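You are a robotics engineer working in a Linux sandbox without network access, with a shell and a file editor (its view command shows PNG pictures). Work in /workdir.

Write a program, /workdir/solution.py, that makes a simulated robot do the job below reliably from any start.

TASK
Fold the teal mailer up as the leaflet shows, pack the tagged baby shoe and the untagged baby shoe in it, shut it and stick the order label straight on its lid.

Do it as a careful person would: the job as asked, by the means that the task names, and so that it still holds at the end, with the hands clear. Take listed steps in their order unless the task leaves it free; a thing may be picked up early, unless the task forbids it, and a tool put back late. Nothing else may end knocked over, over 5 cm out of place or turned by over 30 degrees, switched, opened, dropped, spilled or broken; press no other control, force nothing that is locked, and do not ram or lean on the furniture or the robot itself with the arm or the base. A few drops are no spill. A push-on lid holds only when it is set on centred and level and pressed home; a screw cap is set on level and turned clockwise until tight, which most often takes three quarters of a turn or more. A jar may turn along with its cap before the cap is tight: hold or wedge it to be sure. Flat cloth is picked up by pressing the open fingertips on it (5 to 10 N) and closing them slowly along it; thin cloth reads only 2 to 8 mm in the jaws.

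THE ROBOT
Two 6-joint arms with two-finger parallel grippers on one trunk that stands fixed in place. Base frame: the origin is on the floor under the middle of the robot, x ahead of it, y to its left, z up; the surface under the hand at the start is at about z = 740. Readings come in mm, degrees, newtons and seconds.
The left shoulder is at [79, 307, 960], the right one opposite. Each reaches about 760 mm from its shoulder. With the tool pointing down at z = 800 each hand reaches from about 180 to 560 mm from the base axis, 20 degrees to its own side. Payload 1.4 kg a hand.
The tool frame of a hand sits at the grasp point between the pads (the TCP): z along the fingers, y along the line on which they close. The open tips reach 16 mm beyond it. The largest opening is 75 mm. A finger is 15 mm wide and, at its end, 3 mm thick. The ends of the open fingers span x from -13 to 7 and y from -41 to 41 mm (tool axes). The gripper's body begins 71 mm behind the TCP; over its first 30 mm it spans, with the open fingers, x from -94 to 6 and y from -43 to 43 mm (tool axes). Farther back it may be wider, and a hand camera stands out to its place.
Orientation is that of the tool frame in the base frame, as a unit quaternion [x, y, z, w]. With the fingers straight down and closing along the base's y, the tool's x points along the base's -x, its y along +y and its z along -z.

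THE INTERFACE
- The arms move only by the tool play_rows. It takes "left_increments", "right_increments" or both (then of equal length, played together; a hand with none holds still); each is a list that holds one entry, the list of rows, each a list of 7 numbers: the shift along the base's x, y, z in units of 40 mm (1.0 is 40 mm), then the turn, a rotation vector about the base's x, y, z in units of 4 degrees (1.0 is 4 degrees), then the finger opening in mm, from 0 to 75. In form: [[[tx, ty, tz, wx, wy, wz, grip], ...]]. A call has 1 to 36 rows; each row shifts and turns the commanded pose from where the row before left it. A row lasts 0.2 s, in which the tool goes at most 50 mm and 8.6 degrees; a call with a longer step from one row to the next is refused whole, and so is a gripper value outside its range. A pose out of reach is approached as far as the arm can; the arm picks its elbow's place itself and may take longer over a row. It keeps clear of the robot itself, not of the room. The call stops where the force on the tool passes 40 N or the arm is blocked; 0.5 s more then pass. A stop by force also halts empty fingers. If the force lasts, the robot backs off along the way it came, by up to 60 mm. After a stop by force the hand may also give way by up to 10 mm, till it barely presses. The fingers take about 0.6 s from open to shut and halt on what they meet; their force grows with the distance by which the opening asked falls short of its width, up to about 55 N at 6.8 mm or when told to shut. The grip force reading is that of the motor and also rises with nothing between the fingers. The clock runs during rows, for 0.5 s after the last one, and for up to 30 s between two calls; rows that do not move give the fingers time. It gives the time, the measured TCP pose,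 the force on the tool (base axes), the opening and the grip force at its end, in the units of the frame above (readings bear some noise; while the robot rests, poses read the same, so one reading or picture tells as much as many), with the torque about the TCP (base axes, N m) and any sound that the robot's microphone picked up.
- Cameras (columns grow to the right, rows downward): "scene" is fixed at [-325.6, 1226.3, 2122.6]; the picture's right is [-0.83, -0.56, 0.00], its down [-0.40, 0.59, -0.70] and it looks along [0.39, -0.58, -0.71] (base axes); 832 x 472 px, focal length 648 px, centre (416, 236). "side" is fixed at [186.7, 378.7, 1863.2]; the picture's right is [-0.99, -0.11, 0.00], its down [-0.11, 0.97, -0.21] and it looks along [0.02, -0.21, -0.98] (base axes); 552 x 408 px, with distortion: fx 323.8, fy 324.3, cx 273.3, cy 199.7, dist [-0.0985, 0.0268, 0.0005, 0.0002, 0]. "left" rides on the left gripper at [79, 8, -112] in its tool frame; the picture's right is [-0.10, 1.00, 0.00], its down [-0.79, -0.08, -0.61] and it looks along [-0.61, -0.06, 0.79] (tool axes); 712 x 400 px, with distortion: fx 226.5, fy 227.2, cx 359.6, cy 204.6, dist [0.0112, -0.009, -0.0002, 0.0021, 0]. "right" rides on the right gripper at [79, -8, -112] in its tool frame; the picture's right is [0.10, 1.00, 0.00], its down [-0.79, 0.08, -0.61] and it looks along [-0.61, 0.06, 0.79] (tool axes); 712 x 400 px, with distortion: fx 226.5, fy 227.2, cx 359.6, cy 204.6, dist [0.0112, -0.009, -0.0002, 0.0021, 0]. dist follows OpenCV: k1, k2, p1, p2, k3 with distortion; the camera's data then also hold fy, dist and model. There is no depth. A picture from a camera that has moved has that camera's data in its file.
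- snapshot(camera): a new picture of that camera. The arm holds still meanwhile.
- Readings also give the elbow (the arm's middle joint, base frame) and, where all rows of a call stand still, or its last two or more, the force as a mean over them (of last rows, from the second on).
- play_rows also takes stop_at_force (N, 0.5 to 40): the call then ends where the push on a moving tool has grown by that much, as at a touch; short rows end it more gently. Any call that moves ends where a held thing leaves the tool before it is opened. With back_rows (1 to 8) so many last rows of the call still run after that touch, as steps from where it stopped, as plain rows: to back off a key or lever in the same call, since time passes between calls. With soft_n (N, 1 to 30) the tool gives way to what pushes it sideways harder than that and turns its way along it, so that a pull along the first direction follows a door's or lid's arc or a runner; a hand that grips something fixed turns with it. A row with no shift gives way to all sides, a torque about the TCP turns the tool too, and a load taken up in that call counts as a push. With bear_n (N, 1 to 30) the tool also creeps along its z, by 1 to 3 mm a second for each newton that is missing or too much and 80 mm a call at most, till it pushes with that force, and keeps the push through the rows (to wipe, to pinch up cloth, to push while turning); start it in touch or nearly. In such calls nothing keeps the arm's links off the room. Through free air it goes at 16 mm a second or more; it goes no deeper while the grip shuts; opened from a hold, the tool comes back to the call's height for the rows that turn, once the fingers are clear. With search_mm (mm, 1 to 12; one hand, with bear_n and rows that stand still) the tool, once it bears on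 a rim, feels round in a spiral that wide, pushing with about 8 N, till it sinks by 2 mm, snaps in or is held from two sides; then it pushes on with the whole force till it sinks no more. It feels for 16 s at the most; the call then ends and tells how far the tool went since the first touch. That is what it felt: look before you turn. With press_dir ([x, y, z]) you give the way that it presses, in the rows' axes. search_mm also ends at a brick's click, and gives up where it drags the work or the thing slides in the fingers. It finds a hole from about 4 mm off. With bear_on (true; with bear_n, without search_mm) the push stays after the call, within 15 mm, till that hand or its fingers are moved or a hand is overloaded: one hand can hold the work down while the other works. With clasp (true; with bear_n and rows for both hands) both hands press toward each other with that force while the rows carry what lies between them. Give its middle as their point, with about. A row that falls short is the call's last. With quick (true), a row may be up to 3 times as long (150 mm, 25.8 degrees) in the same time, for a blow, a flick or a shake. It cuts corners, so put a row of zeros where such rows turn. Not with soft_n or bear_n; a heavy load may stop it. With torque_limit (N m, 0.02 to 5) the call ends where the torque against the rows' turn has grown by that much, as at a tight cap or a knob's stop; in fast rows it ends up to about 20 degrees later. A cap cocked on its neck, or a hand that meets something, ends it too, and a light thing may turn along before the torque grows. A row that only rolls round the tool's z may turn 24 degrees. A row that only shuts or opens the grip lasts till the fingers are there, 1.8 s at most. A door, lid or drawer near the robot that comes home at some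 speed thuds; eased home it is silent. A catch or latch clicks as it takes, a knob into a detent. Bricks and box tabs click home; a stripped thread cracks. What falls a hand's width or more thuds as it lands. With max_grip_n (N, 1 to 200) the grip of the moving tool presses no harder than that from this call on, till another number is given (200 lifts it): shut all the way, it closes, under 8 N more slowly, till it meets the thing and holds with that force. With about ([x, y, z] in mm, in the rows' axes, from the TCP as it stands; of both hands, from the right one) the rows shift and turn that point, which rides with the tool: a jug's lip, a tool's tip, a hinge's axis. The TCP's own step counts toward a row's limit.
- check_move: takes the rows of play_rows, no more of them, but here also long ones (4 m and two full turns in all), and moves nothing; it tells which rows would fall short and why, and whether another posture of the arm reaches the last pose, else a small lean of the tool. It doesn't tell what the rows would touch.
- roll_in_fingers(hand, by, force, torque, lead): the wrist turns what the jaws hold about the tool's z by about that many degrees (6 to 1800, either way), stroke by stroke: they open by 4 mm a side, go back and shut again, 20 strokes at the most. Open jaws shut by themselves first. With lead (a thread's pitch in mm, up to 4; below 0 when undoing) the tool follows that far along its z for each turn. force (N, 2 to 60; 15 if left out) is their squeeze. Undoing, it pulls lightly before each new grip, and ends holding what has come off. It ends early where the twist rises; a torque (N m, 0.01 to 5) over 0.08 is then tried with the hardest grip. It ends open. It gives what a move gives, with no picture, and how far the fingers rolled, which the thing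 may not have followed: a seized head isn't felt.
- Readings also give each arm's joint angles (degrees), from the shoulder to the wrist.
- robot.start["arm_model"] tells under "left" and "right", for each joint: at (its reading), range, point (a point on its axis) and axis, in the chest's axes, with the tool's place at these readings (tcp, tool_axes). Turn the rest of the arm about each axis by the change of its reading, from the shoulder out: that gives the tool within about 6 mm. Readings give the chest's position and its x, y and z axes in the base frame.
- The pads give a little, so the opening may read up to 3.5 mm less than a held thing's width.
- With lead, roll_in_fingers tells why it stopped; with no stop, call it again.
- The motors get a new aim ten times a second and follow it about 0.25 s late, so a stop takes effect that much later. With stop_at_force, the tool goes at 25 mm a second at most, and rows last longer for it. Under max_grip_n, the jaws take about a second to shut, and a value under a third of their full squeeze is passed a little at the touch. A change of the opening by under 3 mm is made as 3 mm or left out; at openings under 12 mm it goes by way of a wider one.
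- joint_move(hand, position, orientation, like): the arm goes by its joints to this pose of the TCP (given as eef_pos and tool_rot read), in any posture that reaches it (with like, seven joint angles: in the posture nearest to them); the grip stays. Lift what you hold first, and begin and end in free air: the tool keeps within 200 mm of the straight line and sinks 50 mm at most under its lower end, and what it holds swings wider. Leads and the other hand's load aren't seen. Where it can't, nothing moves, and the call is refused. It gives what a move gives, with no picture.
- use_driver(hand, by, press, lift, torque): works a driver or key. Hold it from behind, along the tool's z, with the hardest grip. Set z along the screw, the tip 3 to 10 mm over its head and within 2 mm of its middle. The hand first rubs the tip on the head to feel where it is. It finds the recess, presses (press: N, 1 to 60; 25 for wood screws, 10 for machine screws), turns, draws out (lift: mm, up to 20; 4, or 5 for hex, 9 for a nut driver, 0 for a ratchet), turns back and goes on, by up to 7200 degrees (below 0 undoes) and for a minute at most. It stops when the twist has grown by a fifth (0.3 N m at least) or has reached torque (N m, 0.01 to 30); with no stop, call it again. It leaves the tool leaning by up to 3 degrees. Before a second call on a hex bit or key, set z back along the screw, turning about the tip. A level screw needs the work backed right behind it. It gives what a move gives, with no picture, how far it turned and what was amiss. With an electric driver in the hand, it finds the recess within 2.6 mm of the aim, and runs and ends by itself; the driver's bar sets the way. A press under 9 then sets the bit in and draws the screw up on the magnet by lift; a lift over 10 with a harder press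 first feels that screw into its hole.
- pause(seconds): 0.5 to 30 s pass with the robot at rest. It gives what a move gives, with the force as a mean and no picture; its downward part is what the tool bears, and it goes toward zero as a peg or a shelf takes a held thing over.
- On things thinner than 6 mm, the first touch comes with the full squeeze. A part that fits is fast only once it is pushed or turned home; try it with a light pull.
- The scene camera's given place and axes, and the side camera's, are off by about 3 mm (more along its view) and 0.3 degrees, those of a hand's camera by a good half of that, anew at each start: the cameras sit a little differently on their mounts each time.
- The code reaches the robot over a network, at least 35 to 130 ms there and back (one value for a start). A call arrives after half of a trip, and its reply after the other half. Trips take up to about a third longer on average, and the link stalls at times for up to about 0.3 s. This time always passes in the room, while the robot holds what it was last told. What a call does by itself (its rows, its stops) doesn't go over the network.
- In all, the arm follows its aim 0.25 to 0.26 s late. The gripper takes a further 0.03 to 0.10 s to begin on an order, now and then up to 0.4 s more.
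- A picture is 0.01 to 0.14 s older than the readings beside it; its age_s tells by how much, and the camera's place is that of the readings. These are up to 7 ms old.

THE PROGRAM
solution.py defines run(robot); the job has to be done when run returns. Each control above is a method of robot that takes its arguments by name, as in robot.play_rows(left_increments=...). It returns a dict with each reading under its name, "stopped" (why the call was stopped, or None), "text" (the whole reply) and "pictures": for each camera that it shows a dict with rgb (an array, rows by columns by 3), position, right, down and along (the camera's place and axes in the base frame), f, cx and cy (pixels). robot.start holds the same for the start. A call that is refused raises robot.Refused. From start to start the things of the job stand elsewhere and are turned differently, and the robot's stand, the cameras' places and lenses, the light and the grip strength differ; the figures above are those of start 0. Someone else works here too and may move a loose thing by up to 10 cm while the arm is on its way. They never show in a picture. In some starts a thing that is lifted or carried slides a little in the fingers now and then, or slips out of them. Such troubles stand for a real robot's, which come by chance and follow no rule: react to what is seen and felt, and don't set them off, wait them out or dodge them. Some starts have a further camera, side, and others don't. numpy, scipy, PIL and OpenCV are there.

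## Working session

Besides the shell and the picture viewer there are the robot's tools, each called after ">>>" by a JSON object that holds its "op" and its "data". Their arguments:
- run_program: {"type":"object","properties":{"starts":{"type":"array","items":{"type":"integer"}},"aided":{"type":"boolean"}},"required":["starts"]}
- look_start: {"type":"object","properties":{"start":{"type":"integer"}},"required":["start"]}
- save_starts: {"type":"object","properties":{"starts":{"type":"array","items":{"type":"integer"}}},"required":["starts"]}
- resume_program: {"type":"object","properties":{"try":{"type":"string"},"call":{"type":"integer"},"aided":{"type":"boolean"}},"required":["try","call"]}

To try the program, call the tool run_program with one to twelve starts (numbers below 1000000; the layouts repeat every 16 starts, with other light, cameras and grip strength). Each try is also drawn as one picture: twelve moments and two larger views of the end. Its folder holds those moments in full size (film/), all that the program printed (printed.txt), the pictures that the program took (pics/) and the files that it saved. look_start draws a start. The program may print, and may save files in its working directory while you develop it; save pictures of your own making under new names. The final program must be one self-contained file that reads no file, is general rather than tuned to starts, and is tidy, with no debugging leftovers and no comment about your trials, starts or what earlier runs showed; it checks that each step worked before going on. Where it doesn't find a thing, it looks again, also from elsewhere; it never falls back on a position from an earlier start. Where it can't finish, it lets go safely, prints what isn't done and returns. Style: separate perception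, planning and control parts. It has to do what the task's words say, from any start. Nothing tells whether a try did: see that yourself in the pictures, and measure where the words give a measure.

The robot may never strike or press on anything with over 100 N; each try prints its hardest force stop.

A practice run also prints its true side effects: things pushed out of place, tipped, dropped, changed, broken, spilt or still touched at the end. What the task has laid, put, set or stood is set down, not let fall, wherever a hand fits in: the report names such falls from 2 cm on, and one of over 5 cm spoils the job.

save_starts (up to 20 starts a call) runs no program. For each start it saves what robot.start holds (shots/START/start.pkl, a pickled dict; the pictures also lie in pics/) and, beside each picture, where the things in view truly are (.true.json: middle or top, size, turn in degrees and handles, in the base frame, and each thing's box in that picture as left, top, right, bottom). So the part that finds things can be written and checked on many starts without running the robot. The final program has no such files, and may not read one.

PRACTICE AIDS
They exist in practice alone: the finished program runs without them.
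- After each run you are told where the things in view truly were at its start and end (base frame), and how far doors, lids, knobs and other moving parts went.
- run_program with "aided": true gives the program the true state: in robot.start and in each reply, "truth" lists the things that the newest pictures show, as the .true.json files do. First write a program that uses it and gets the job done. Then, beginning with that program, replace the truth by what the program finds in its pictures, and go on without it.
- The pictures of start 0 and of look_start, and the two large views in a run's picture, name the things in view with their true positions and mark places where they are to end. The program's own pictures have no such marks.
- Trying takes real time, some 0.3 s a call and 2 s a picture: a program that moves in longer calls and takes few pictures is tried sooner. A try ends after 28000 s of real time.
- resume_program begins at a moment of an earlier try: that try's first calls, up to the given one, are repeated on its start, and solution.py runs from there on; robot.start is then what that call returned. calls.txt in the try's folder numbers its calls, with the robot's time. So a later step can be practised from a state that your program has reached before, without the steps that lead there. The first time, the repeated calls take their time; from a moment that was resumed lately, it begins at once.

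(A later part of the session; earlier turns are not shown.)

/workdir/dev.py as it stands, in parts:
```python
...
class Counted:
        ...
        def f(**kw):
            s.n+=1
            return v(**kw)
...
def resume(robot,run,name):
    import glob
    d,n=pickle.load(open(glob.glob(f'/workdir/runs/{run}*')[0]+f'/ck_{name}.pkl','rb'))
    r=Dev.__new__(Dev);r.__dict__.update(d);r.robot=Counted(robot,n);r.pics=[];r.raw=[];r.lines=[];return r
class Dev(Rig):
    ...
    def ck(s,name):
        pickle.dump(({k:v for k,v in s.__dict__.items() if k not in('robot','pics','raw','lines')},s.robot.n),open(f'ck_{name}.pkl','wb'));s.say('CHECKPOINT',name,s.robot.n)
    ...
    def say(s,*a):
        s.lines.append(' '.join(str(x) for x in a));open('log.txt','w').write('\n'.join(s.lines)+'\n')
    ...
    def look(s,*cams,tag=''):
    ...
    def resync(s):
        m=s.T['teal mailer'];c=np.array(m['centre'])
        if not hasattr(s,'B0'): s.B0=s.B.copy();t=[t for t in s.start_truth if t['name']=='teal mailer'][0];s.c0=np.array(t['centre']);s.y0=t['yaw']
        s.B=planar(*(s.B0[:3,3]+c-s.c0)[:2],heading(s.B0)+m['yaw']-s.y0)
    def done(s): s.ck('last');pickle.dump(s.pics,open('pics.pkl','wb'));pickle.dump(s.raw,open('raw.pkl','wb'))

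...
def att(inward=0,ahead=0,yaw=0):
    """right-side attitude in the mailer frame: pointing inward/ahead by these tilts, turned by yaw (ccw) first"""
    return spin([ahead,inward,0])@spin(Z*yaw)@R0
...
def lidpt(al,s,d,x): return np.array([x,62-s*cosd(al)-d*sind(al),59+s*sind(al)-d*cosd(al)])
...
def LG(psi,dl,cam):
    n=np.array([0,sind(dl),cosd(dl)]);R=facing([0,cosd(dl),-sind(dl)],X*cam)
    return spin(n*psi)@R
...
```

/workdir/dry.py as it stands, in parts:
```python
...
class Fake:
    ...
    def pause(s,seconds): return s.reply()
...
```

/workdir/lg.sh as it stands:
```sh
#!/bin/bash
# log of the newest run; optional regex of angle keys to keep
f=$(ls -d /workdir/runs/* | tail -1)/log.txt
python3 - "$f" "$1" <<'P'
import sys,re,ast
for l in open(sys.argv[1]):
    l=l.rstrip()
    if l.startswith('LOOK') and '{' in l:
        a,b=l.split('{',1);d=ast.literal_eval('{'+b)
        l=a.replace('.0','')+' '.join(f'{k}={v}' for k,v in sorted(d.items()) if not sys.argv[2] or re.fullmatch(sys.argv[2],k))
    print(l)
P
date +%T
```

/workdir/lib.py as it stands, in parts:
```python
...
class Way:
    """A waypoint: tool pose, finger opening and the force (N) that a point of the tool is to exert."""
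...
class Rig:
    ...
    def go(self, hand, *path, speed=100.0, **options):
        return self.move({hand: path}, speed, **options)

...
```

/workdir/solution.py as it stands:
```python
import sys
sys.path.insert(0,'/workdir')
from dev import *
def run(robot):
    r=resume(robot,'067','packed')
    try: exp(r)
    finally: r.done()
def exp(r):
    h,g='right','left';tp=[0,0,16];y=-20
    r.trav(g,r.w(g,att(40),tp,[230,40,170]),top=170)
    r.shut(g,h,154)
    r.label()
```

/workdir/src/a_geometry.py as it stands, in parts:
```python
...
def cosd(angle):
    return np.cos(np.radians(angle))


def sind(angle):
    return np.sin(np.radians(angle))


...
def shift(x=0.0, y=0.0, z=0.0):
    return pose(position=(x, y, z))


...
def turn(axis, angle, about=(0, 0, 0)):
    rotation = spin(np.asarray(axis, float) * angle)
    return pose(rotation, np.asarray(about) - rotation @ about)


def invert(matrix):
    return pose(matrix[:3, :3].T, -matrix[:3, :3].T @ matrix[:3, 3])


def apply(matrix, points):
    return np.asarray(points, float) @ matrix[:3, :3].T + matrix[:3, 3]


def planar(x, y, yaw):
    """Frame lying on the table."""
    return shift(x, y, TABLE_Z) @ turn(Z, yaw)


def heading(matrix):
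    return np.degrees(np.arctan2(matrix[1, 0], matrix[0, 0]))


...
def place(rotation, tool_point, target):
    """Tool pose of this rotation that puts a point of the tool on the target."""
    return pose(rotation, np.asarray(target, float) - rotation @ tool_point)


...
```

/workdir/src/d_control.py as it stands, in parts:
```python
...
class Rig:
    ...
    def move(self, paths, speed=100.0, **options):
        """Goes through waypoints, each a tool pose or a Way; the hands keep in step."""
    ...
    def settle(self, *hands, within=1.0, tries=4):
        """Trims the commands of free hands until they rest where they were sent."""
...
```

```bash
cd /workdir && cat show.py | head -30; python3 show.py - 6 8 10 12 13 15 17 18
```

```text
import sys,glob,pickle,cv2,numpy as np
sys.path.insert(0,'/workdir')
run=sorted(glob.glob('/workdir/runs/*'))[-1] if sys.argv[1]=='-' else glob.glob(f'/workdir/runs/{sys.argv[1]}*')[0]
P=pickle.load(open(run+'/pics.pkl','rb'));ims=[]
for k in sys.argv[2:]:
    tag,c,p=P[int(k)][:3];im=p.rgb[:,:,::-1]
    if c in('left','right'): im=im[::-1,::-1][100:400,106:606]
    else:
        u,v=p.project(np.array([420,-20,800.])).astype(int);w=int(p.focal[0]/np.linalg.norm(p.pose[:3,3]-[420,-20,800])*290);hh=int(w*.6)
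        im=cv2.resize(cv2.getRectSubPix(np.ascontiguousarray(im),(2*w,2*hh),(float(u),float(v))),(500,300),interpolation=cv2.INTER_CUBIC)
    im=(255*(im/255.)**.8).astype(np.uint8).copy();cv2.putText(im,f'{k} {c} {tag}',(4,14),0,.5,(0,255,255),1);ims.append(im)
n=3 if len(ims)!=4 else 2
while len(ims)%n and len(ims)>n: ims.append(ims[0]*0)
cv2.imwrite('/workdir/tmp/o.png',np.vstack([np.hstack(ims[i:i+n]) for i in range(0,len(ims),n)]))
```

View /workdir/tmp/o.png

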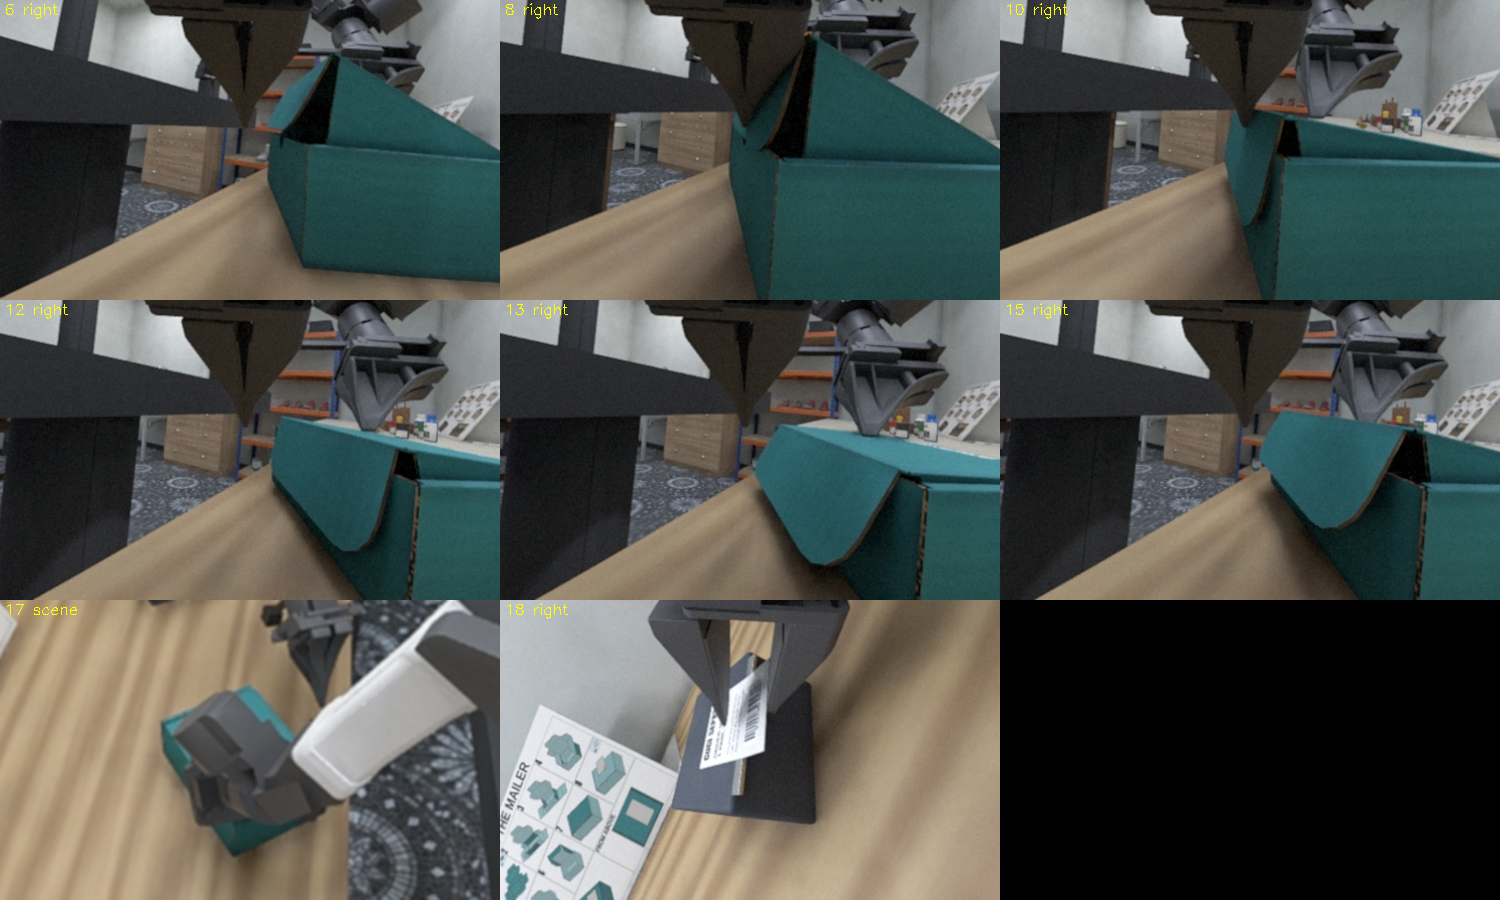

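```bash
cd /workdir && python3 show.py - 19 21 22 24 25 27 28 30 32 34 35 36 && cat runs/069_start3/printed.txt | tail -5
```

```text
(no output)
```

View /workdir/tmp/o.png

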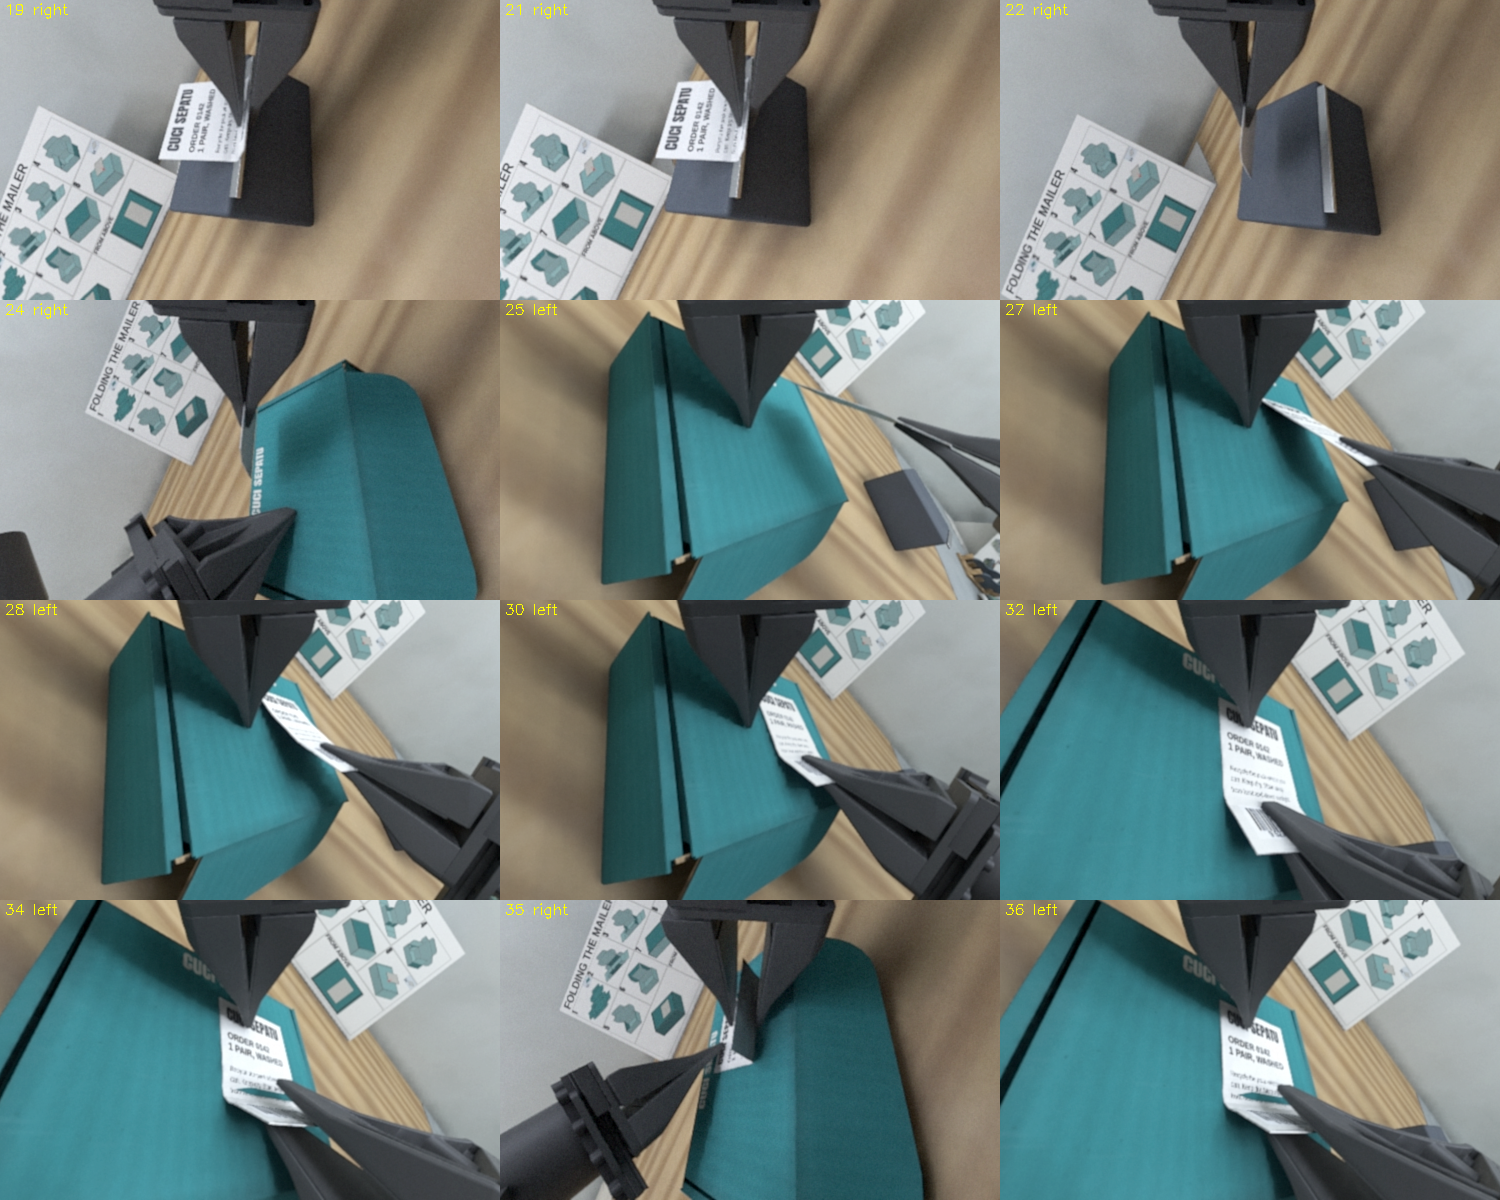

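```bash
cd /workdir
cat >> dev.py <<'E'
def _shut(r,h,g,al0=154,yaw=-72):
    tp=np.array([0,0,16.])
    def FW(z,w,f=0,x=40,y=-62,fy=None,t=60): return r.w(g,att(t,0,90),tp,[x,y,z],[0,f/4 if fy is None else fy,-f],w=w)
    r.trav(g,FW(78,30),top=130);r.settle(g,within=2);r.go(g,FW(47,30),speed=60);r.go(g,FW(47,0),FW(47,0),FW(47,0));r.say('w',r[g].width)
    r.B=planar(r.B[0,3]+55,r.B[1,3],yaw);r.go(g,FW(47,0),FW(47,0,4),speed=40);r.look('scene');r.resync()
    def P(al,d=0,lean=None,k=1,out=0):
        M=k*3*(8+.82*max(0,(90-al+65-8)/1.82));n=np.array([0,-sind(al),-cosd(al)]);f=n if lean is None else np.array([0,-sind(lean),-cosd(lean)])
        R=att(np.interp(al,[50,88],[45,68]),np.interp(al,[110,150],[0,12]));s=np.interp(al,[60,100],[68,76]);x=np.interp(al,[100,150],[15,35])
        return r.w(h,R,[5,0,16],lidpt(al,s,-1.5-d-max(0,-cosd(al))*((77-x)*.6+3),x+out),M/s/(f@n)*f,w=0)
    def TK(al,T,q,f=0,d=0):
        a=T-al;u=np.array([0,-cosd(a),-sind(a)]);n=np.array([0,sind(a),-cosd(a)]);p=lidpt(al,121.7,0,-5)+q*u-(4+d)*n
        return r.w(g,att(45,10,90),tp,p,f*n,w=0)
    r.trav(h,P(al0,14,k=0,out=100),top=170);r.go(h,P(al0,14,k=0),speed=100)
    r.go(h,*[P(a) for a in(al0,140,125,110)],P(92,lean=75),P(86,lean=60),P(78,lean=45),P(72,lean=36),speed=70)
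    r.go(g,FW(47,0),FW(47,14),FW(47,14),FW(70,14,x=62),FW(72,0,x=65,y=-100),speed=100);r.go(h,P(58,lean=22),P(48,lean=14),speed=50)
    r.look(g,'scene');r.resync();r.ck('lid48');r.go(g,TK(46,91,36,d=25),speed=100)
    r.move({g:[TK(46,91,36),TK(44,102,36,.9),TK(42,112,36,1.6)],h:[P(48,lean=14),P(44,lean=25),P(42,lean=35)]},speed=30);r.say(r.now(g,tp),r.now(h,tp));r.look(g,'scene')
    r.move({g:[TK(34,112,36,1.6),TK(26,112,36,1.6)],h:[P(34,lean=30),P(26,lean=26)]},speed=30);r.say(r.now(g,tp),r.now(h,tp));r.look(g,'scene')
    r.move({g:[TK(18,108,27,1.6)],h:[P(15,lean=18,k=1.4)]},speed=30);r.say(r.now(g,tp),r.now(h,tp));r.look(g,'scene')
    r.move({g:[TK(18,100,22,d=30)],h:[P(12,lean=0,k=1.4)]},speed=50);r.look(g);r.go(h,P(6,lean=0,k=1.5),P(0,lean=0,k=1.5),P(0,lean=0,k=3),speed=30);r.say(r.now(h,tp));r.look(g,'scene');r.ck('pressed')
    r.go(h,P(0,lean=0,k=0),P(0,15,k=0),speed=30);r.say(r.now(h,tp));r.look(g,'scene');r.go(h,P(0,lean=0,k=2),speed=30);r.look('scene');r.resync()
Dev.shut=_shut
def _label(r,psi=8,cam=-1,depth=34):
    h,g='right','left';tp=np.array([0,0,16.]);Lb=shift(542,-427,815)@turn(Z,-55);L=42.5+depth
    def T(y,z,w=None,dl=35,F=None,x=0,low=0,f=(0,0,0)):
        R=LG(psi,dl,cam);F=Lb if F is None else F
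        return Way(F@place(R,tp-[0,np.sign(R[:,1]@[0,1,1])*low/2,0],[x,y,z]),w,F[:3,:3]@np.array(f,float))
    def see(*c):
        r.look(*c);v=r.T.get('order label')
        if v: r.say(apply(invert(r.B),v['centre']),v['yaw']-heading(r.B),v['tilt'],v['foot_top_z'],'F',r.B[:3,:3].T@r[h].force)
    r.trav(h,T(-70,8,24),top=170);r.settle(h,within=1);r.go(h,T(-depth,2),speed=50);r.settle(h,within=1);see(h)
    r.go(h,T(-depth,2,0),T(-depth,2,0),T(-depth,2,0),T(-depth,2,0),max_grip_n=200);r.say('w',r[h].width);see(h)
    r.go(h,T(-28,24),T(-15,55),T(-15,75),speed=50)
    F=r.B@shift(19,0,61)
    def P(x,y,z,f=0): return r.w(g,att(45),tp,[-19-x,y,61+z],[0,0,-f],w=0)
    r.trav(h,T(42.5-L*cosd(41),L*sind(41)+15,F=F),top=170,speed=200);r.settle(h,within=1);see(h,g,'scene');r.ck('held')
    r.go(h,*[T(42.5-L*cosd(a),L*sind(a),F=F) for a in(41,33,25,16,9)],speed=30);see(h,g);r.ck('laid')
    r.go(g,P(-34,-6,3),P(-30,10,8),P(0,15,8),P(0,15,0,1),P(0,15,0,12),speed=50);see(h,g)
    y=-depth+2
    r.go(h,T(y,10,F=F),T(y,8,16,F=F,low=16),T(y,8,16,F=F,low=16),T(y+2,4,16,55,F=F,low=16),T(y+2,4,10,70,F=F,low=10),speed=40);see(h,g)
    for d in(5,12,20,30): r.go(h,T(y-d,4,10,70,F=F,low=10),speed=20);r.say(d,r.now(h,tp));see(g)
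    r.go(h,T(y-30,50,10,60,F=F),speed=40);see(h,g,'scene');r.ck('free')
    r.go(g,P(0,15,0,5),P(0,38,0,5),P(0,38,5),P(0,10,5),P(0,10,0,5),P(0,-38,0,5),P(0,-38,0),P(-20,-20,40),speed=40);see(h,g,'scene')
Dev.label=_label
E
python3 dry.py
```

```text
dry: time 71 {'L12 hh': 10}
```

>>> {"op": "resume_program", "data": {"try": "067_start3", "call": 345, "aided": true}}

```text
start 3: the program ran to its end; ended at 603 s after 78 calls; force stops 0; side effects: none; picture: runs/070_start3/film.png
truly, at the start (base frame, mm): teal mailer middle [431.0, -43.0, 741.0], turned -87.0 degrees; tagged baby shoe middle [430.0, 258.0, 761.0], turned 87.0 degrees; teal mailer inside top [435.0, -43.0, 742.0], turned -87.0 degrees; untagged baby shoe middle [610.0, 205.0, 761.0], turned -59.0 degrees; order label middle [542.0, -427.0, 815.0], turned -55.0 degrees; teal mailer right front ear middle [347.0, -159.0, 741.0], turned to -0.0 degrees (shut 90.0, open 0.0); teal mailer left front ear middle [335.0, 63.0, 741.0], turned to -0.0 degrees (shut 90.0, open 0.0); teal mailer right wall top middle [439.0, -189.0, 741.0], turned to 0.0 degrees (shut 90.0, open 0.0); teal mailer right outer wall middle [437.0, -158.0, 741.0], turned to 0.0 degrees (shut 90.0, open 0.0); teal mailer right inner wall middle [440.0, -220.0, 741.0], turned to 0.0 degrees (shut 90.0, open 0.0); teal mailer left wall top middle [423.0, 103.0, 741.0], turned to 0.0 degrees (shut 90.0, open 0.0); teal mailer left inner wall middle [421.0, 134.0, 741.0], turned to 0.0 degrees (shut 90.0, open 0.0); teal mailer left outer wall middle [425.0, 72.0, 741.0], turned to 0.0 degrees (shut 90.0, open 0.0); teal mailer front wall middle [340.0, -48.0, 741.0], turned to 0.0 degrees (shut 90.0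, open 0.0); teal mailer right back ear middle [526.0, -149.0, 741.0], turned to 0.0 degrees (shut 90.0, open 0.0); teal mailer left back ear middle [514.0, 73.0, 741.0], turned to 0.0 degrees (shut 90.0, open 0.0)
truly, at the end (base frame, mm): teal mailer middle [405.0, -36.0, 741.0], turned -63.0 degrees; tagged baby shoe middle [426.0, -37.0, 763.0], turned 116.0 degrees; teal mailer inside top [408.0, -35.0, 742.0], turned -63.0 degrees; untagged baby shoe middle [390.0, -61.0, 763.0], turned -63.0 degrees; order label middle [406.0, -61.0, 813.0], turned -63.0 degrees; teal mailer lid middle [405.0, -36.0, 810.0], turned to 78.2 degrees (shut 90.0, open 0.0); teal mailer tuck flap middle [352.0, -64.0, 795.0], turned to 98.8 degrees (shut 90.0, open 0.0); teal mailer left wall top middle [366.0, 38.0, 799.0], turned to 87.6 degrees (shut 90.0, open 0.0); teal mailer left lid wing middle [365.0, 29.0, 789.0], turned to 93.3 degrees (shut 90.0, open 0.0); teal mailer front wall middle [349.0, -65.0, 770.0], turned to 89.2 degrees (shut 90.0, open 0.0); teal mailer right wall top middle [443.0, -111.0, 799.0], turned to 87.6 degrees (shut 90.0, open 0.0); teal mailer right lid wing middle [436.0, -108.0, 789.0], turned to 89.2 degrees (shut 90.0, open 0.0); teal mailer back wall middle [459.0, -8.0, 770.0], turned to 91.3 degrees (shut 90.0, open 0.0); teal mailer left inner wall middle [367.0, 35.0, 771.0], turned to 91.6 degrees (shut 90.0, open 0.0); teal mailer left outer wall middle [365.0, 40.0, 770.0], turned to 89.5 degrees (shut 90.0, open 0.0); teal mailer right front ear middle [412.0, -127.0, 769.0], turned to 89.5 degrees (shut 90.0, open 0.0)
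truly, parts that move: teal mailer right front ear turns from 90 (shut) to 0 (open) degrees: -0 at the start, -0 to 89.6 on the way, 89.5 at the end; teal mailer left front ear turns from 90 (shut) to 0 (open) degrees: -0 at the start, -0 to 89.6 on the way, 89.5 at the end; teal mailer right wall top turns from 90 (shut) to 0 (open) degrees: 0 at the start, 0 to 88 on the way, 87.6 at the end; teal mailer right outer wall turns from 90 (shut) to 0 (open) degrees: 0 at the start, 0 to 89.6 on the way, 89.5 at the end; teal mailer right inner wall turns from 90 (shut) to 0 (open) degrees: 0 at the start, 0 to 92 on the way, 91.7 at the end; teal mailer left wall top turns from 90 (shut) to 0 (open) degrees: 0 at the start, 0 to 88.2 on the way, 87.6 at the end; teal mailer left inner wall turns from 90 (shut) to 0 (open) degrees: 0 at the start, 0 to 92.1 on the way, 91.6 at the end; teal mailer left outer wall turns from 90 (shut) to 0 (open) degrees: 0 at the start, 0 to 89.6 on the way, 89.5 at the end
```

```bash
cd /workdir && ./lg.sh 'lid|T'
```

```text
w 1.5
LOOK 0  [420, -17, 741] -71 tilt 0 
LOOK 1  [413, -23, 741] -63 tilt 0 T=91.4 lid=42.1
CHECKPOINT lid48 360
[ -3.3 -42.3 104.3] [23.9 14.5 96.1]
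LOOK 3  [417, -20, 741] -61 tilt 0 T=120.2 lid=58.1
[ -2.8 -51.6  73.3] [24.2  3.5 81.6]
LOOK 5  [419, -18, 741] -60 tilt 0 T=106.1 lid=73.4
[ -3.2 -55.8  64.1] [24.8  0.1 69.4]
LOOK 7  [419, -18, 741] -60 tilt 0 T=98.2 lid=82.7
LOOK 9  [419, -18, 741] -60 tilt 0 T=91.3 lid=89.4
[24.6  0.  57.7]
LOOK 10  [422, -21, 741] -60 tilt 0 T=90.9 lid=90.7
CHECKPOINT pressed 375
[16.8  1.3 77.2]
LOOK 12  [422, -22, 741] -60 tilt 0 T=90.9 lid=90.6
LOOK 14  [423, -24, 741] -60 tilt 0 T=91.0 lid=90.7
LOOK 15  [423, -24, 741] -60 tilt 0 T=90.9 lid=90.7
[402.8 -89.4  76. ] 5.727067291537651 0 [815.0, 818.0] F [-3.7 -0.8  1.6]
w 0.3
LOOK 16  [423, -24, 741] -60 tilt 0 T=90.9 lid=90.7
[402.9 -87.1  83. ] 5.727067291537651 0 [815.0, 832.0] F [-2.3  1.4  1.2]
LOOK 17  [423, -24, 741] -60 tilt 0 T=90.7 lid=90.7
[ 18.3   5.8 112. ] -0.2729327084623492 41 [824.0, 880.0] F [-0.2  0.  -1.4]
CHECKPOINT held 398
LOOK 20  [423, -24, 741] -60 tilt 0 T=90.7 lid=90.7
[16.9 -4.9 72. ] -0.2729327084623492 14 [799.0, 825.0] F [0.4 1.1 1.5]
CHECKPOINT laid 401
LOOK 22  [424, -25, 741] -60 tilt 0 T=91.6 lid=90.7
[17.4 -4.  72. ] -0.2729327084623492 21 [798.0, 825.0] F [-1.2  1.4  0.8]
LOOK 24  [424, -25, 741] -60 tilt 0 T=91.5 lid=90.7
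[17.1 -0.4 75. ] -0.2729327084623492 20 [798.0, 832.0] F [-0.1 -1.3  0.2]
5 [ 21.2 -30.8  64.2]
LOOK 26  [424, -25, 741] -60 tilt 0 T=91.5 lid=90.7
[17.9 -3.1 71. ] -0.2729327084623492 11 [798.0, 825.0] F [-0.   3.4 -0.1]
12 [ 20.1 -34.1  66.6]
LOOK 27  [424, -25, 741] -60 tilt 0 T=91.5 lid=90.7
[17.4 -4.  70. ] -0.2729327084623492 9 [798.0, 823.0] F [ 0.6  1.1 -1.7]
20 [ 20.  -37.   68.5]
LOOK 28  [424, -25, 741] -60 tilt 0 T=91.5 lid=90.7
[16.9 -4.9 69. ] -0.2729327084623492 10 [798.0, 821.0] F [-0.1  2.6 -0.4]
30 [ 18.4 -52.1  65.3]
LOOK 29  [424, -25, 741] -60 tilt 0 T=91.5 lid=90.7
[17.6 -7.6 59. ] -0.2729327084623492 3 [798.0, 800.0] F [-0.6  2.2 -0.9]
LOOK 30  [424, -25, 741] -60 tilt 0 T=91.4 lid=90.7
[17.6 -7.6 59. ] -0.2729327084623492 3 [798.0, 800.0] F [-0.6  1.1 -0.2]
CHECKPOINT free 419
LOOK 33  [405, -36, 741] -63 tilt 0 T=98.8 lid=78.2
[ 17.1 -29.   73. ] -2.272932708462349 10 [805.0, 821.0] F [ 0.3  0.5 -0.7]
CHECKPOINT last 423
18:15:58
```

```bash
cd /workdir && python3 show.py - 10 12 21 23 25 28 29 31 33 34 35 && grep -n -i "heard\|click" runs/070_start3/calls.txt | tail; tail -8 runs/070_start3/calls.txt | cut -c1-300
```

```text
416 594.7 s play_rows
417 594.8 s snapshot
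418 594.9 s snapshot
419 595.0 s snapshot
420 602.4 s play_rows
421 602.5 s snapshot
422 602.6 s snapshot
423 602.7 s snapshot
```

View /workdir/tmp/o.png

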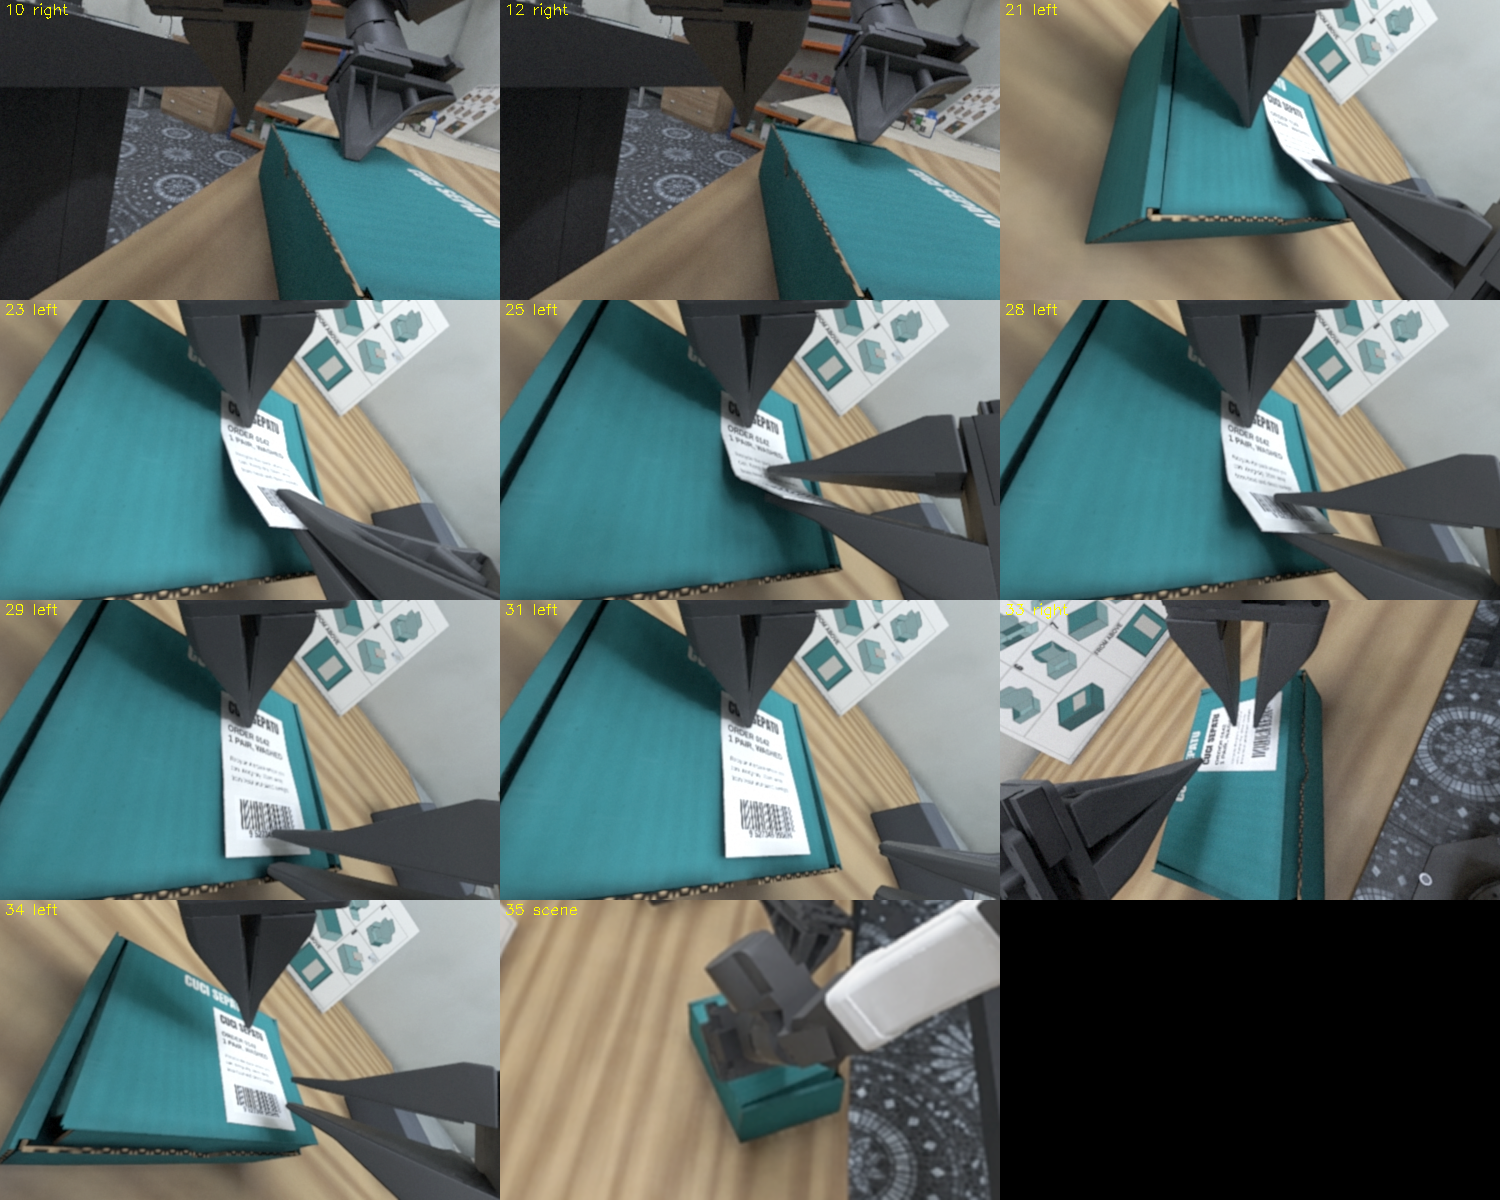

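```bash
cd /workdir && ./lg.sh 'F|B|lid|T|[LR]w' | grep LOOK | sed -n '4,12p;17,30p'; cp solution.py tmp/s070.py; cat > solution.py <<'E'
import sys
sys.path.insert(0,'/workdir')
from dev import *
def run(robot):
    r=resume(robot,'070','last')
    try: exp(r)
    finally: r.done()
def exp(r):
    h,g='right','left';tp=[0,0,16]
    r.look(h,'scene');r.resync()
    r.go(h,r.w(h,att(55,0,90),tp,[60,-110,85]),speed=100)
    def P(x,y,z,f=0,fy=0): return r.w(g,att(45),tp,[-x,y,60+z],[0,fy,-f],w=0)
    def L(t): r.look(h,tag=t)
    r.robot.pause(seconds=5);L('wait')
    r.go(g,P(-20,-30,30),P(-20,-30,15),P(-20,-30,0,1),P(-20,-30,0,4),speed=40);L('pressed4')
    r.go(g,P(-20,-30,0),P(-20,-30,35),speed=40);L('free');r.robot.pause(seconds=15);L('15s')
    r.go(g,P(-20,-30,15),P(-20,-30,0,1),P(-20,-30,0,12),speed=40);L('pressed12')
    r.go(g,P(-20,-30,0),P(-20,-30,35),speed=40);L('free');r.robot.pause(seconds=5);L('5s')
    r.go(g,P(18,-35,15),P(18,-35,0,1),P(18,-35,0,8),speed=40);L('on label')
    r.go(g,P(18,-35,0),P(18,-35,35),speed=40);L('free');r.robot.pause(seconds=5);L('5s')
    r.go(g,P(-20,-30,15),P(-20,-30,0,1),P(-20,-30,0,5),P(-20,-10,0,5,3),speed=40);L('dragged back')
    r.go(g,P(-20,-10,0),P(-20,-10,35),speed=40);L('free');r.robot.pause(seconds=5);L('5s')
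E
python3 - <<'E'
s=open('/workdir/dry.py').read()
print('pause' in s)
E
python3 dry.py
```

```text
LOOK 5  [419, -18, 741] -60 tilt 0 B=91.2 F=90.3 Lw=93.3 Rw=89.2 T=106.1 lid=73.4
LOOK 7  [419, -18, 741] -60 tilt 0 B=91.3 F=90.2 Lw=93.3 Rw=89.2 T=98.2 lid=82.7
LOOK 9  [419, -18, 741] -60 tilt 0 B=91.3 F=89.1 Lw=93.3 Rw=89.2 T=91.3 lid=89.4
LOOK 10  [422, -21, 741] -60 tilt 0 B=91.3 F=89.2 Lw=93.3 Rw=89.2 T=90.9 lid=90.7
LOOK 12  [422, -22, 741] -60 tilt 0 B=91.3 F=89.2 Lw=93.3 Rw=89.2 T=90.9 lid=90.6
LOOK 14  [423, -24, 741] -60 tilt 0 B=91.3 F=89.1 Lw=93.3 Rw=89.2 T=91.0 lid=90.7
LOOK 15  [423, -24, 741] -60 tilt 0 B=91.3 F=89.1 Lw=93.3 Rw=89.2 T=90.9 lid=90.7
LOOK 16  [423, -24, 741] -60 tilt 0 B=91.3 F=89.1 Lw=93.3 Rw=89.2 T=90.9 lid=90.7
LOOK 17  [423, -24, 741] -60 tilt 0 B=91.3 F=89.1 Lw=93.3 Rw=89.2 T=90.7 lid=90.7
LOOK 27  [424, -25, 741] -60 tilt 0 B=91.3 F=89.2 Lw=93.3 Rw=89.2 T=91.5 lid=90.7
LOOK 28  [424, -25, 741] -60 tilt 0 B=91.3 F=89.2 Lw=93.3 Rw=89.2 T=91.5 lid=90.7
LOOK 29  [424, -25, 741] -60 tilt 0 B=91.3 F=89.2 Lw=93.3 Rw=89.2 T=91.5 lid=90.7
LOOK 30  [424, -25, 741] -60 tilt 0 B=91.3 F=89.2 Lw=93.3 Rw=89.2 T=91.4 lid=90.7
LOOK 33  [405, -36, 741] -63 tilt 0 B=91.3 F=89.2 Lw=93.3 Rw=89.2 T=98.8 lid=78.2
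True
dry: time 23 {'L11 mgr': 0}
```

```bash
cd /workdir && sed -i 's/r.go(h,r.w(h,att(55,0,90),tp,\[60,-110,85\]),speed=100)/r.trav(h,r.w(h,att(55,0,80),tp,[60,-100,85]),top=150)/' solution.py && python3 dry.py
```

```text
dry: time 28 {}
```

>>> {"op": "resume_program", "data": {"try": "070_start3", "call": 423, "aided": true}}

```text
start 3: the program ran to its end; ended at 676 s after 30 calls; force stops 0; side effects: none; picture: runs/071_start3/film.png
truly, at the start (base frame, mm): teal mailer middle [431.0, -43.0, 741.0], turned -87.0 degrees; tagged baby shoe middle [430.0, 258.0, 761.0], turned 87.0 degrees; teal mailer inside top [435.0, -43.0, 742.0], turned -87.0 degrees; untagged baby shoe middle [610.0, 205.0, 761.0], turned -59.0 degrees; order label middle [542.0, -427.0, 815.0], turned -55.0 degrees; teal mailer right front ear middle [347.0, -159.0, 741.0], turned to -0.0 degrees (shut 90.0, open 0.0); teal mailer left front ear middle [335.0, 63.0, 741.0], turned to -0.0 degrees (shut 90.0, open 0.0); teal mailer right wall top middle [439.0, -189.0, 741.0], turned to 0.0 degrees (shut 90.0, open 0.0); teal mailer right outer wall middle [437.0, -158.0, 741.0], turned to 0.0 degrees (shut 90.0, open 0.0); teal mailer right inner wall middle [440.0, -220.0, 741.0], turned to 0.0 degrees (shut 90.0, open 0.0); teal mailer left wall top middle [423.0, 103.0, 741.0], turned to 0.0 degrees (shut 90.0, open 0.0); teal mailer left inner wall middle [421.0, 134.0, 741.0], turned to 0.0 degrees (shut 90.0, open 0.0); teal mailer left outer wall middle [425.0, 72.0, 741.0], turned to 0.0 degrees (shut 90.0, open 0.0); teal mailer front wall middle [340.0, -48.0, 741.0], turned to 0.0 degrees (shut 90.0, open 0.0); teal mailer right back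 ear middle [526.0, -149.0, 741.0], turned to 0.0 degrees (shut 90.0, open 0.0); teal mailer left back ear middle [514.0, 73.0, 741.0], turned to 0.0 degrees (shut 90.0, open 0.0)
truly, at the end (base frame, mm): teal mailer middle [427.0, -30.0, 741.0], turned -65.0 degrees; tagged baby shoe middle [448.0, -32.0, 763.0], turned 113.0 degrees; teal mailer inside top [430.0, -28.0, 742.0], turned -65.0 degrees; untagged baby shoe middle [411.0, -54.0, 763.0], turned -66.0 degrees; order label middle [428.0, -55.0, 815.0], turned -65.0 degrees; teal mailer lid middle [428.0, -29.0, 811.0], turned to 77.9 degrees (shut 90.0, open 0.0); teal mailer tuck flap middle [373.0, -55.0, 797.0], turned to 98.6 degrees (shut 90.0, open 0.0); teal mailer left wall top middle [392.0, 46.0, 799.0], turned to 87.6 degrees (shut 90.0, open 0.0); teal mailer left lid wing middle [390.0, 37.0, 790.0], turned to 93.3 degrees (shut 90.0, open 0.0); teal mailer left inner wall middle [393.0, 43.0, 771.0], turned to 91.6 degrees (shut 90.0, open 0.0); teal mailer front wall middle [370.0, -56.0, 770.0], turned to 89.3 degrees (shut 90.0, open 0.0); teal mailer left outer wall middle [391.0, 48.0, 770.0], turned to 89.5 degrees (shut 90.0, open 0.0); teal mailer right front ear middle [430.0, -121.0, 769.0], turned to 89.5 degrees (shut 90.0, open 0.0); teal mailer right lid wing middle [455.0, -103.0, 790.0], turned to 89.2 degrees (shut 90.0, open 0.0); teal mailer right wall top middle [462.0, -106.0, 799.0], turned to 87.6 degrees (shut 90.0, open 0.0); teal mailer back wall middle [483.0, -4.0, 770.0], turned to 90.5 degrees (shut 90.0, open 0.0)
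truly, parts that move: teal mailer right front ear turns from 90 (shut) to 0 (open) degrees: -0 at the start, -0 to 89.6 on the way, 89.5 at the end; teal mailer left front ear turns from 90 (shut) to 0 (open) degrees: -0 at the start, -0 to 89.5 on the way, 89.5 at the end; teal mailer right wall top turns from 90 (shut) to 0 (open) degrees: 0 at the start, 0 to 88 on the way, 87.6 at the end; teal mailer right outer wall turns from 90 (shut) to 0 (open) degrees: 0 at the start, 0 to 89.6 on the way, 89.5 at the end; teal mailer right inner wall turns from 90 (shut) to 0 (open) degrees: 0 at the start, 0 to 92 on the way, 91.7 at the end; teal mailer left wall top turns from 90 (shut) to 0 (open) degrees: 0 at the start, 0 to 88.2 on the way, 87.6 at the end; teal mailer left inner wall turns from 90 (shut) to 0 (open) degrees: 0 at the start, 0 to 92.1 on the way, 91.6 at the end; teal mailer left outer wall turns from 90 (shut) to 0 (open) degrees: 0 at the start, 0 to 89.6 on the way, 89.5 at the end
```

```bash
cd /workdir && ./lg.sh 'F|B|lid|T'
```

```text
LOOK 0  [405, -36, 741] -63 tilt 0 B=91.3 F=89.2 T=98.8 lid=78.2
LOOK 2 wait [405, -36, 741] -63 tilt 0 B=91.3 F=89.2 T=98.8 lid=78.2
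LOOK 3 pressed4 [405, -36, 741] -63 tilt 0 B=91.3 F=89.2 T=91.9 lid=90.7
LOOK 4 free [405, -36, 741] -63 tilt 0 F=89.2 T=91.8 lid=90.6
LOOK 5 15s [405, -36, 741] -63 tilt 0 F=89.2 T=91.8 lid=90.6
LOOK 6 pressed12 [405, -37, 741] -62 tilt 0 B=91.3 F=89.2 T=91.8 lid=90.8
LOOK 7 free [405, -37, 741] -62 tilt 0 F=89.2 T=91.8 lid=90.7
LOOK 8 5s [405, -37, 741] -62 tilt 0 F=89.2 T=91.8 lid=90.7
LOOK 9 on label [405, -37, 741] -62 tilt 0 F=89.2 T=91.4 lid=90.8
LOOK 10 free [405, -37, 741] -62 tilt 0 F=89.2 T=91.4 lid=90.5
LOOK 11 5s [405, -37, 741] -62 tilt 0 F=89.2 T=91.4 lid=90.5
LOOK 12 dragged back [427, -30, 741] -65 tilt 0 B=90.5 F=89.3 T=90.5 lid=91.5
LOOK 13 free [427, -30, 741] -65 tilt 0 B=90.5 F=89.3 T=98.6 lid=77.9
LOOK 14 5s [427, -30, 741] -65 tilt 0 B=90.5 F=89.3 T=98.6 lid=77.9
CHECKPOINT last 453
18:26:16
```

```bash
cd /workdir
for f in s041 s048 s049 s050 s051; do echo "=== $f"; sed -n '/^def exp/,$p' tmp/$f.py; done; cat tmp/lay.py; ls tmp | tr '\n' ' '
```

```text
=== s041
def exp(r):
    h,g='right','left'
    r.off(g,70);r.press(g,att(45),[-155,-10],14)
    r.ck('onlid')
    wing(r,h,1);r.ck('far')
    wing(r,h,-1);r.ck('near')
=== s048
def exp(r):
    h,g='right','left';y=-77;tp=[0,0,0];T0=30
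    def W(a,b,f=1,w=0,up=0):
        F=(mf(a,.003)+mf(-b,.003)+20)/58.1*f
        return r.w(h,att(T0-a-b,0,90),tp,wlink(a,b)+y*Y+up*Z,F*tang(a),w=w)
    r.go(h,W(0,0,0,30,70),speed=150);r.settle(h)
    r.go(h,W(0,0,0,30),speed=80);r.grip(h,0);r.say(r[h].width);r.look(h)
    for path in (((8,-8),(20,-20)),((35,-35),(50,-48)),((70,-62),(90,-75),(110,-88))):
        r.go(h,*[W(a,b) for a,b in path],speed=50);r.say(r.now(h,tp),wlink(*path[-1]));r.look(h,'scene')
        if r.ang.get('B',99)<10: return
    r.go(h,W(80,-60,.3),W(52,-44,0),speed=80);r.grip(h,30);r.go(h,W(52,-44,0,30,60));r.look(h,'scene');r.ck('B')
=== s049
def exp(r):
    h,g='right','left';y=-77;tp=[0,0,0];T0=36
    def W(a,b,f=1,w=0,up=0):
        F=(mf(a,.003)+mf(-b,.003)+20)/58.1*f
        return r.w(h,att(T0-a-b,0,90),tp,wlink(a,b)+y*Y+up*Z,F*tang(a),w=w)
    r.go(h,W(0,0,0,30,70),speed=150);r.settle(h)
    r.go(h,W(0,0,0,30),speed=80);r.grip(h,0);r.say(r[h].width)
    for path in (((8,-8),(20,-20),(35,-35),(50,-48),(70,-62),(90,-75),(110,-88)),((125,-100),(140,-112)),((150,-121),)):
        r.go(h,*[W(a,b) for a,b in path],speed=60);r.say(r.now(h,tp),wlink(*path[-1]));r.look(h,'scene')
    r.go(h,W(130,-108,.65),W(105,-85,.35),W(82,-64,0),speed=80);r.look(h);r.grip(h,40);r.go(h,W(82,-64,0,40,60));r.look(h,'scene');r.ck('B')
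    r.off(g,100)
=== s050
def exp(r):
    h,g='right','left'
    r.go(g,Way(place(DOWN,np.zeros(3),[300,330,920])),speed=250)
    R=facing([0,sind(8),-cosd(8)],X)@spin(Y*-20);p=np.array([25,-62-40*sind(13),40]);B0=r.B;B1=planar(355,-30,-90)
    def W(t,w=0,up=0): return Way(blend(B0,B1,t)@place(R,np.zeros(3),p+up*Z),w)
    r.go(h,Way(shift(0,0,60)@r[h].goal),W(0,36,110),W(0,36,50),speed=200);r.go(h,W(0,36),speed=80);r.grip(h,0);r.say('w',r[h].width)
    r.go(h,*[W(t) for t in np.linspace(0,1,6)[1:]],speed=100);r.settle(h);r.grip(h,36);r.go(h,W(1,36,70),speed=150)
    r.B=B1;r.look(h,'scene');r.resync();r.ck('away')
    r.press(g,att(25),[175,-20],14)
    r.ear(h,-1,13);r.ck('e1');r.ear(h,1,27);r.ck('e2')
=== s051
def exp(r):
    h,g='right','left';tp=[0,0,16]
    r.go(h,r.w(h,att(25),tp,[175,-20,100]),speed=200);r.off(g,90);r.press(h,att(25),[175,-20],14);r.look('scene');r.resync()
    r.ear(g,-1,13);r.ear(g,1,27);r.ck('ears')
    r.go(g,r.w(g,att(35,0,90),tp,[25,-5,100],w=0),speed=200);r.off(h,50);r.look('scene');r.resync();r.press(g,att(35,0,90),[25,-5],16);r.ck('held4')
    r.side(h);r.ck('side1')
import sys;sys.path.insert(0,'/workdir')
from util import *
from lib import BLANK_OUTLINE,planar,apply
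P=pickle.load(open('/workdir/tmp/poses.pkl','rb'))
ims=[]
for s in range(16):
    st=load(s);T=truth(s);res=3.2
    a=ortho(st['pictures']['side'],740,0,950,-620,720,res).astype(float)
    im=(255*(a/255)**.8).astype(np.uint8).copy()
    def px(p): p=np.atleast_2d(p);return np.c_[(720-p[:,1])/res,(950-p[:,0])/res].round().astype(np.int32)
    c,y=P[s];B=planar(c[0],c[1],y)
    cv2.polylines(im,[px(apply(B,np.c_[BLANK_OUTLINE,BLANK_OUTLINE[:,0]*0]))],True,(255,255,0),1)
    for n,t in T.items():
        if 'shoe' in n or 'label' in n:
            w,h=t['size'][:2];F=planar(*t['centre'][:2],t['yaw'])
            cv2.polylines(im,[px(apply(F,[[-w/2,-h/2,0],[w/2,-h/2,0],[w/2,h/2,0],[-w/2,h/2,0]]))],True,(255,0,0),1)
            if 'label' in n: cv2.polylines(im,[px(apply(F,[[-60,-18,0],[60,-18,0],[60,100,0],[-60,100,0]]))],True,(0,255,0),1)
    for x in (200,400,600): cv2.line(im,tuple(px([x,20])[0]),tuple(px([x,-20])[0]),(255,0,255),1)
    cv2.putText(im,str(s),(4,16),0,.6,(0,255,0),2);ims.append(im)
save('/workdir/tmp/o.png',np.vstack([np.hstack(ims[i:i+4]) for i in range(0,16,4)]))
a.py aud.py cal3.pkl hand.py lab.py lay.py meas.py o.png o2.png obs.pkl poses.pkl ref.npy s041.py s046.py s048.py s049.py s050.py s051.py s057.py s070.py sc0.png sc1.png sc2.png sc3.png servo.pkl servo.py shoes.py slot.py t1.py t2.py t3.py t4.py t5.py t6.py t7.py t8.py t9.py 
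```

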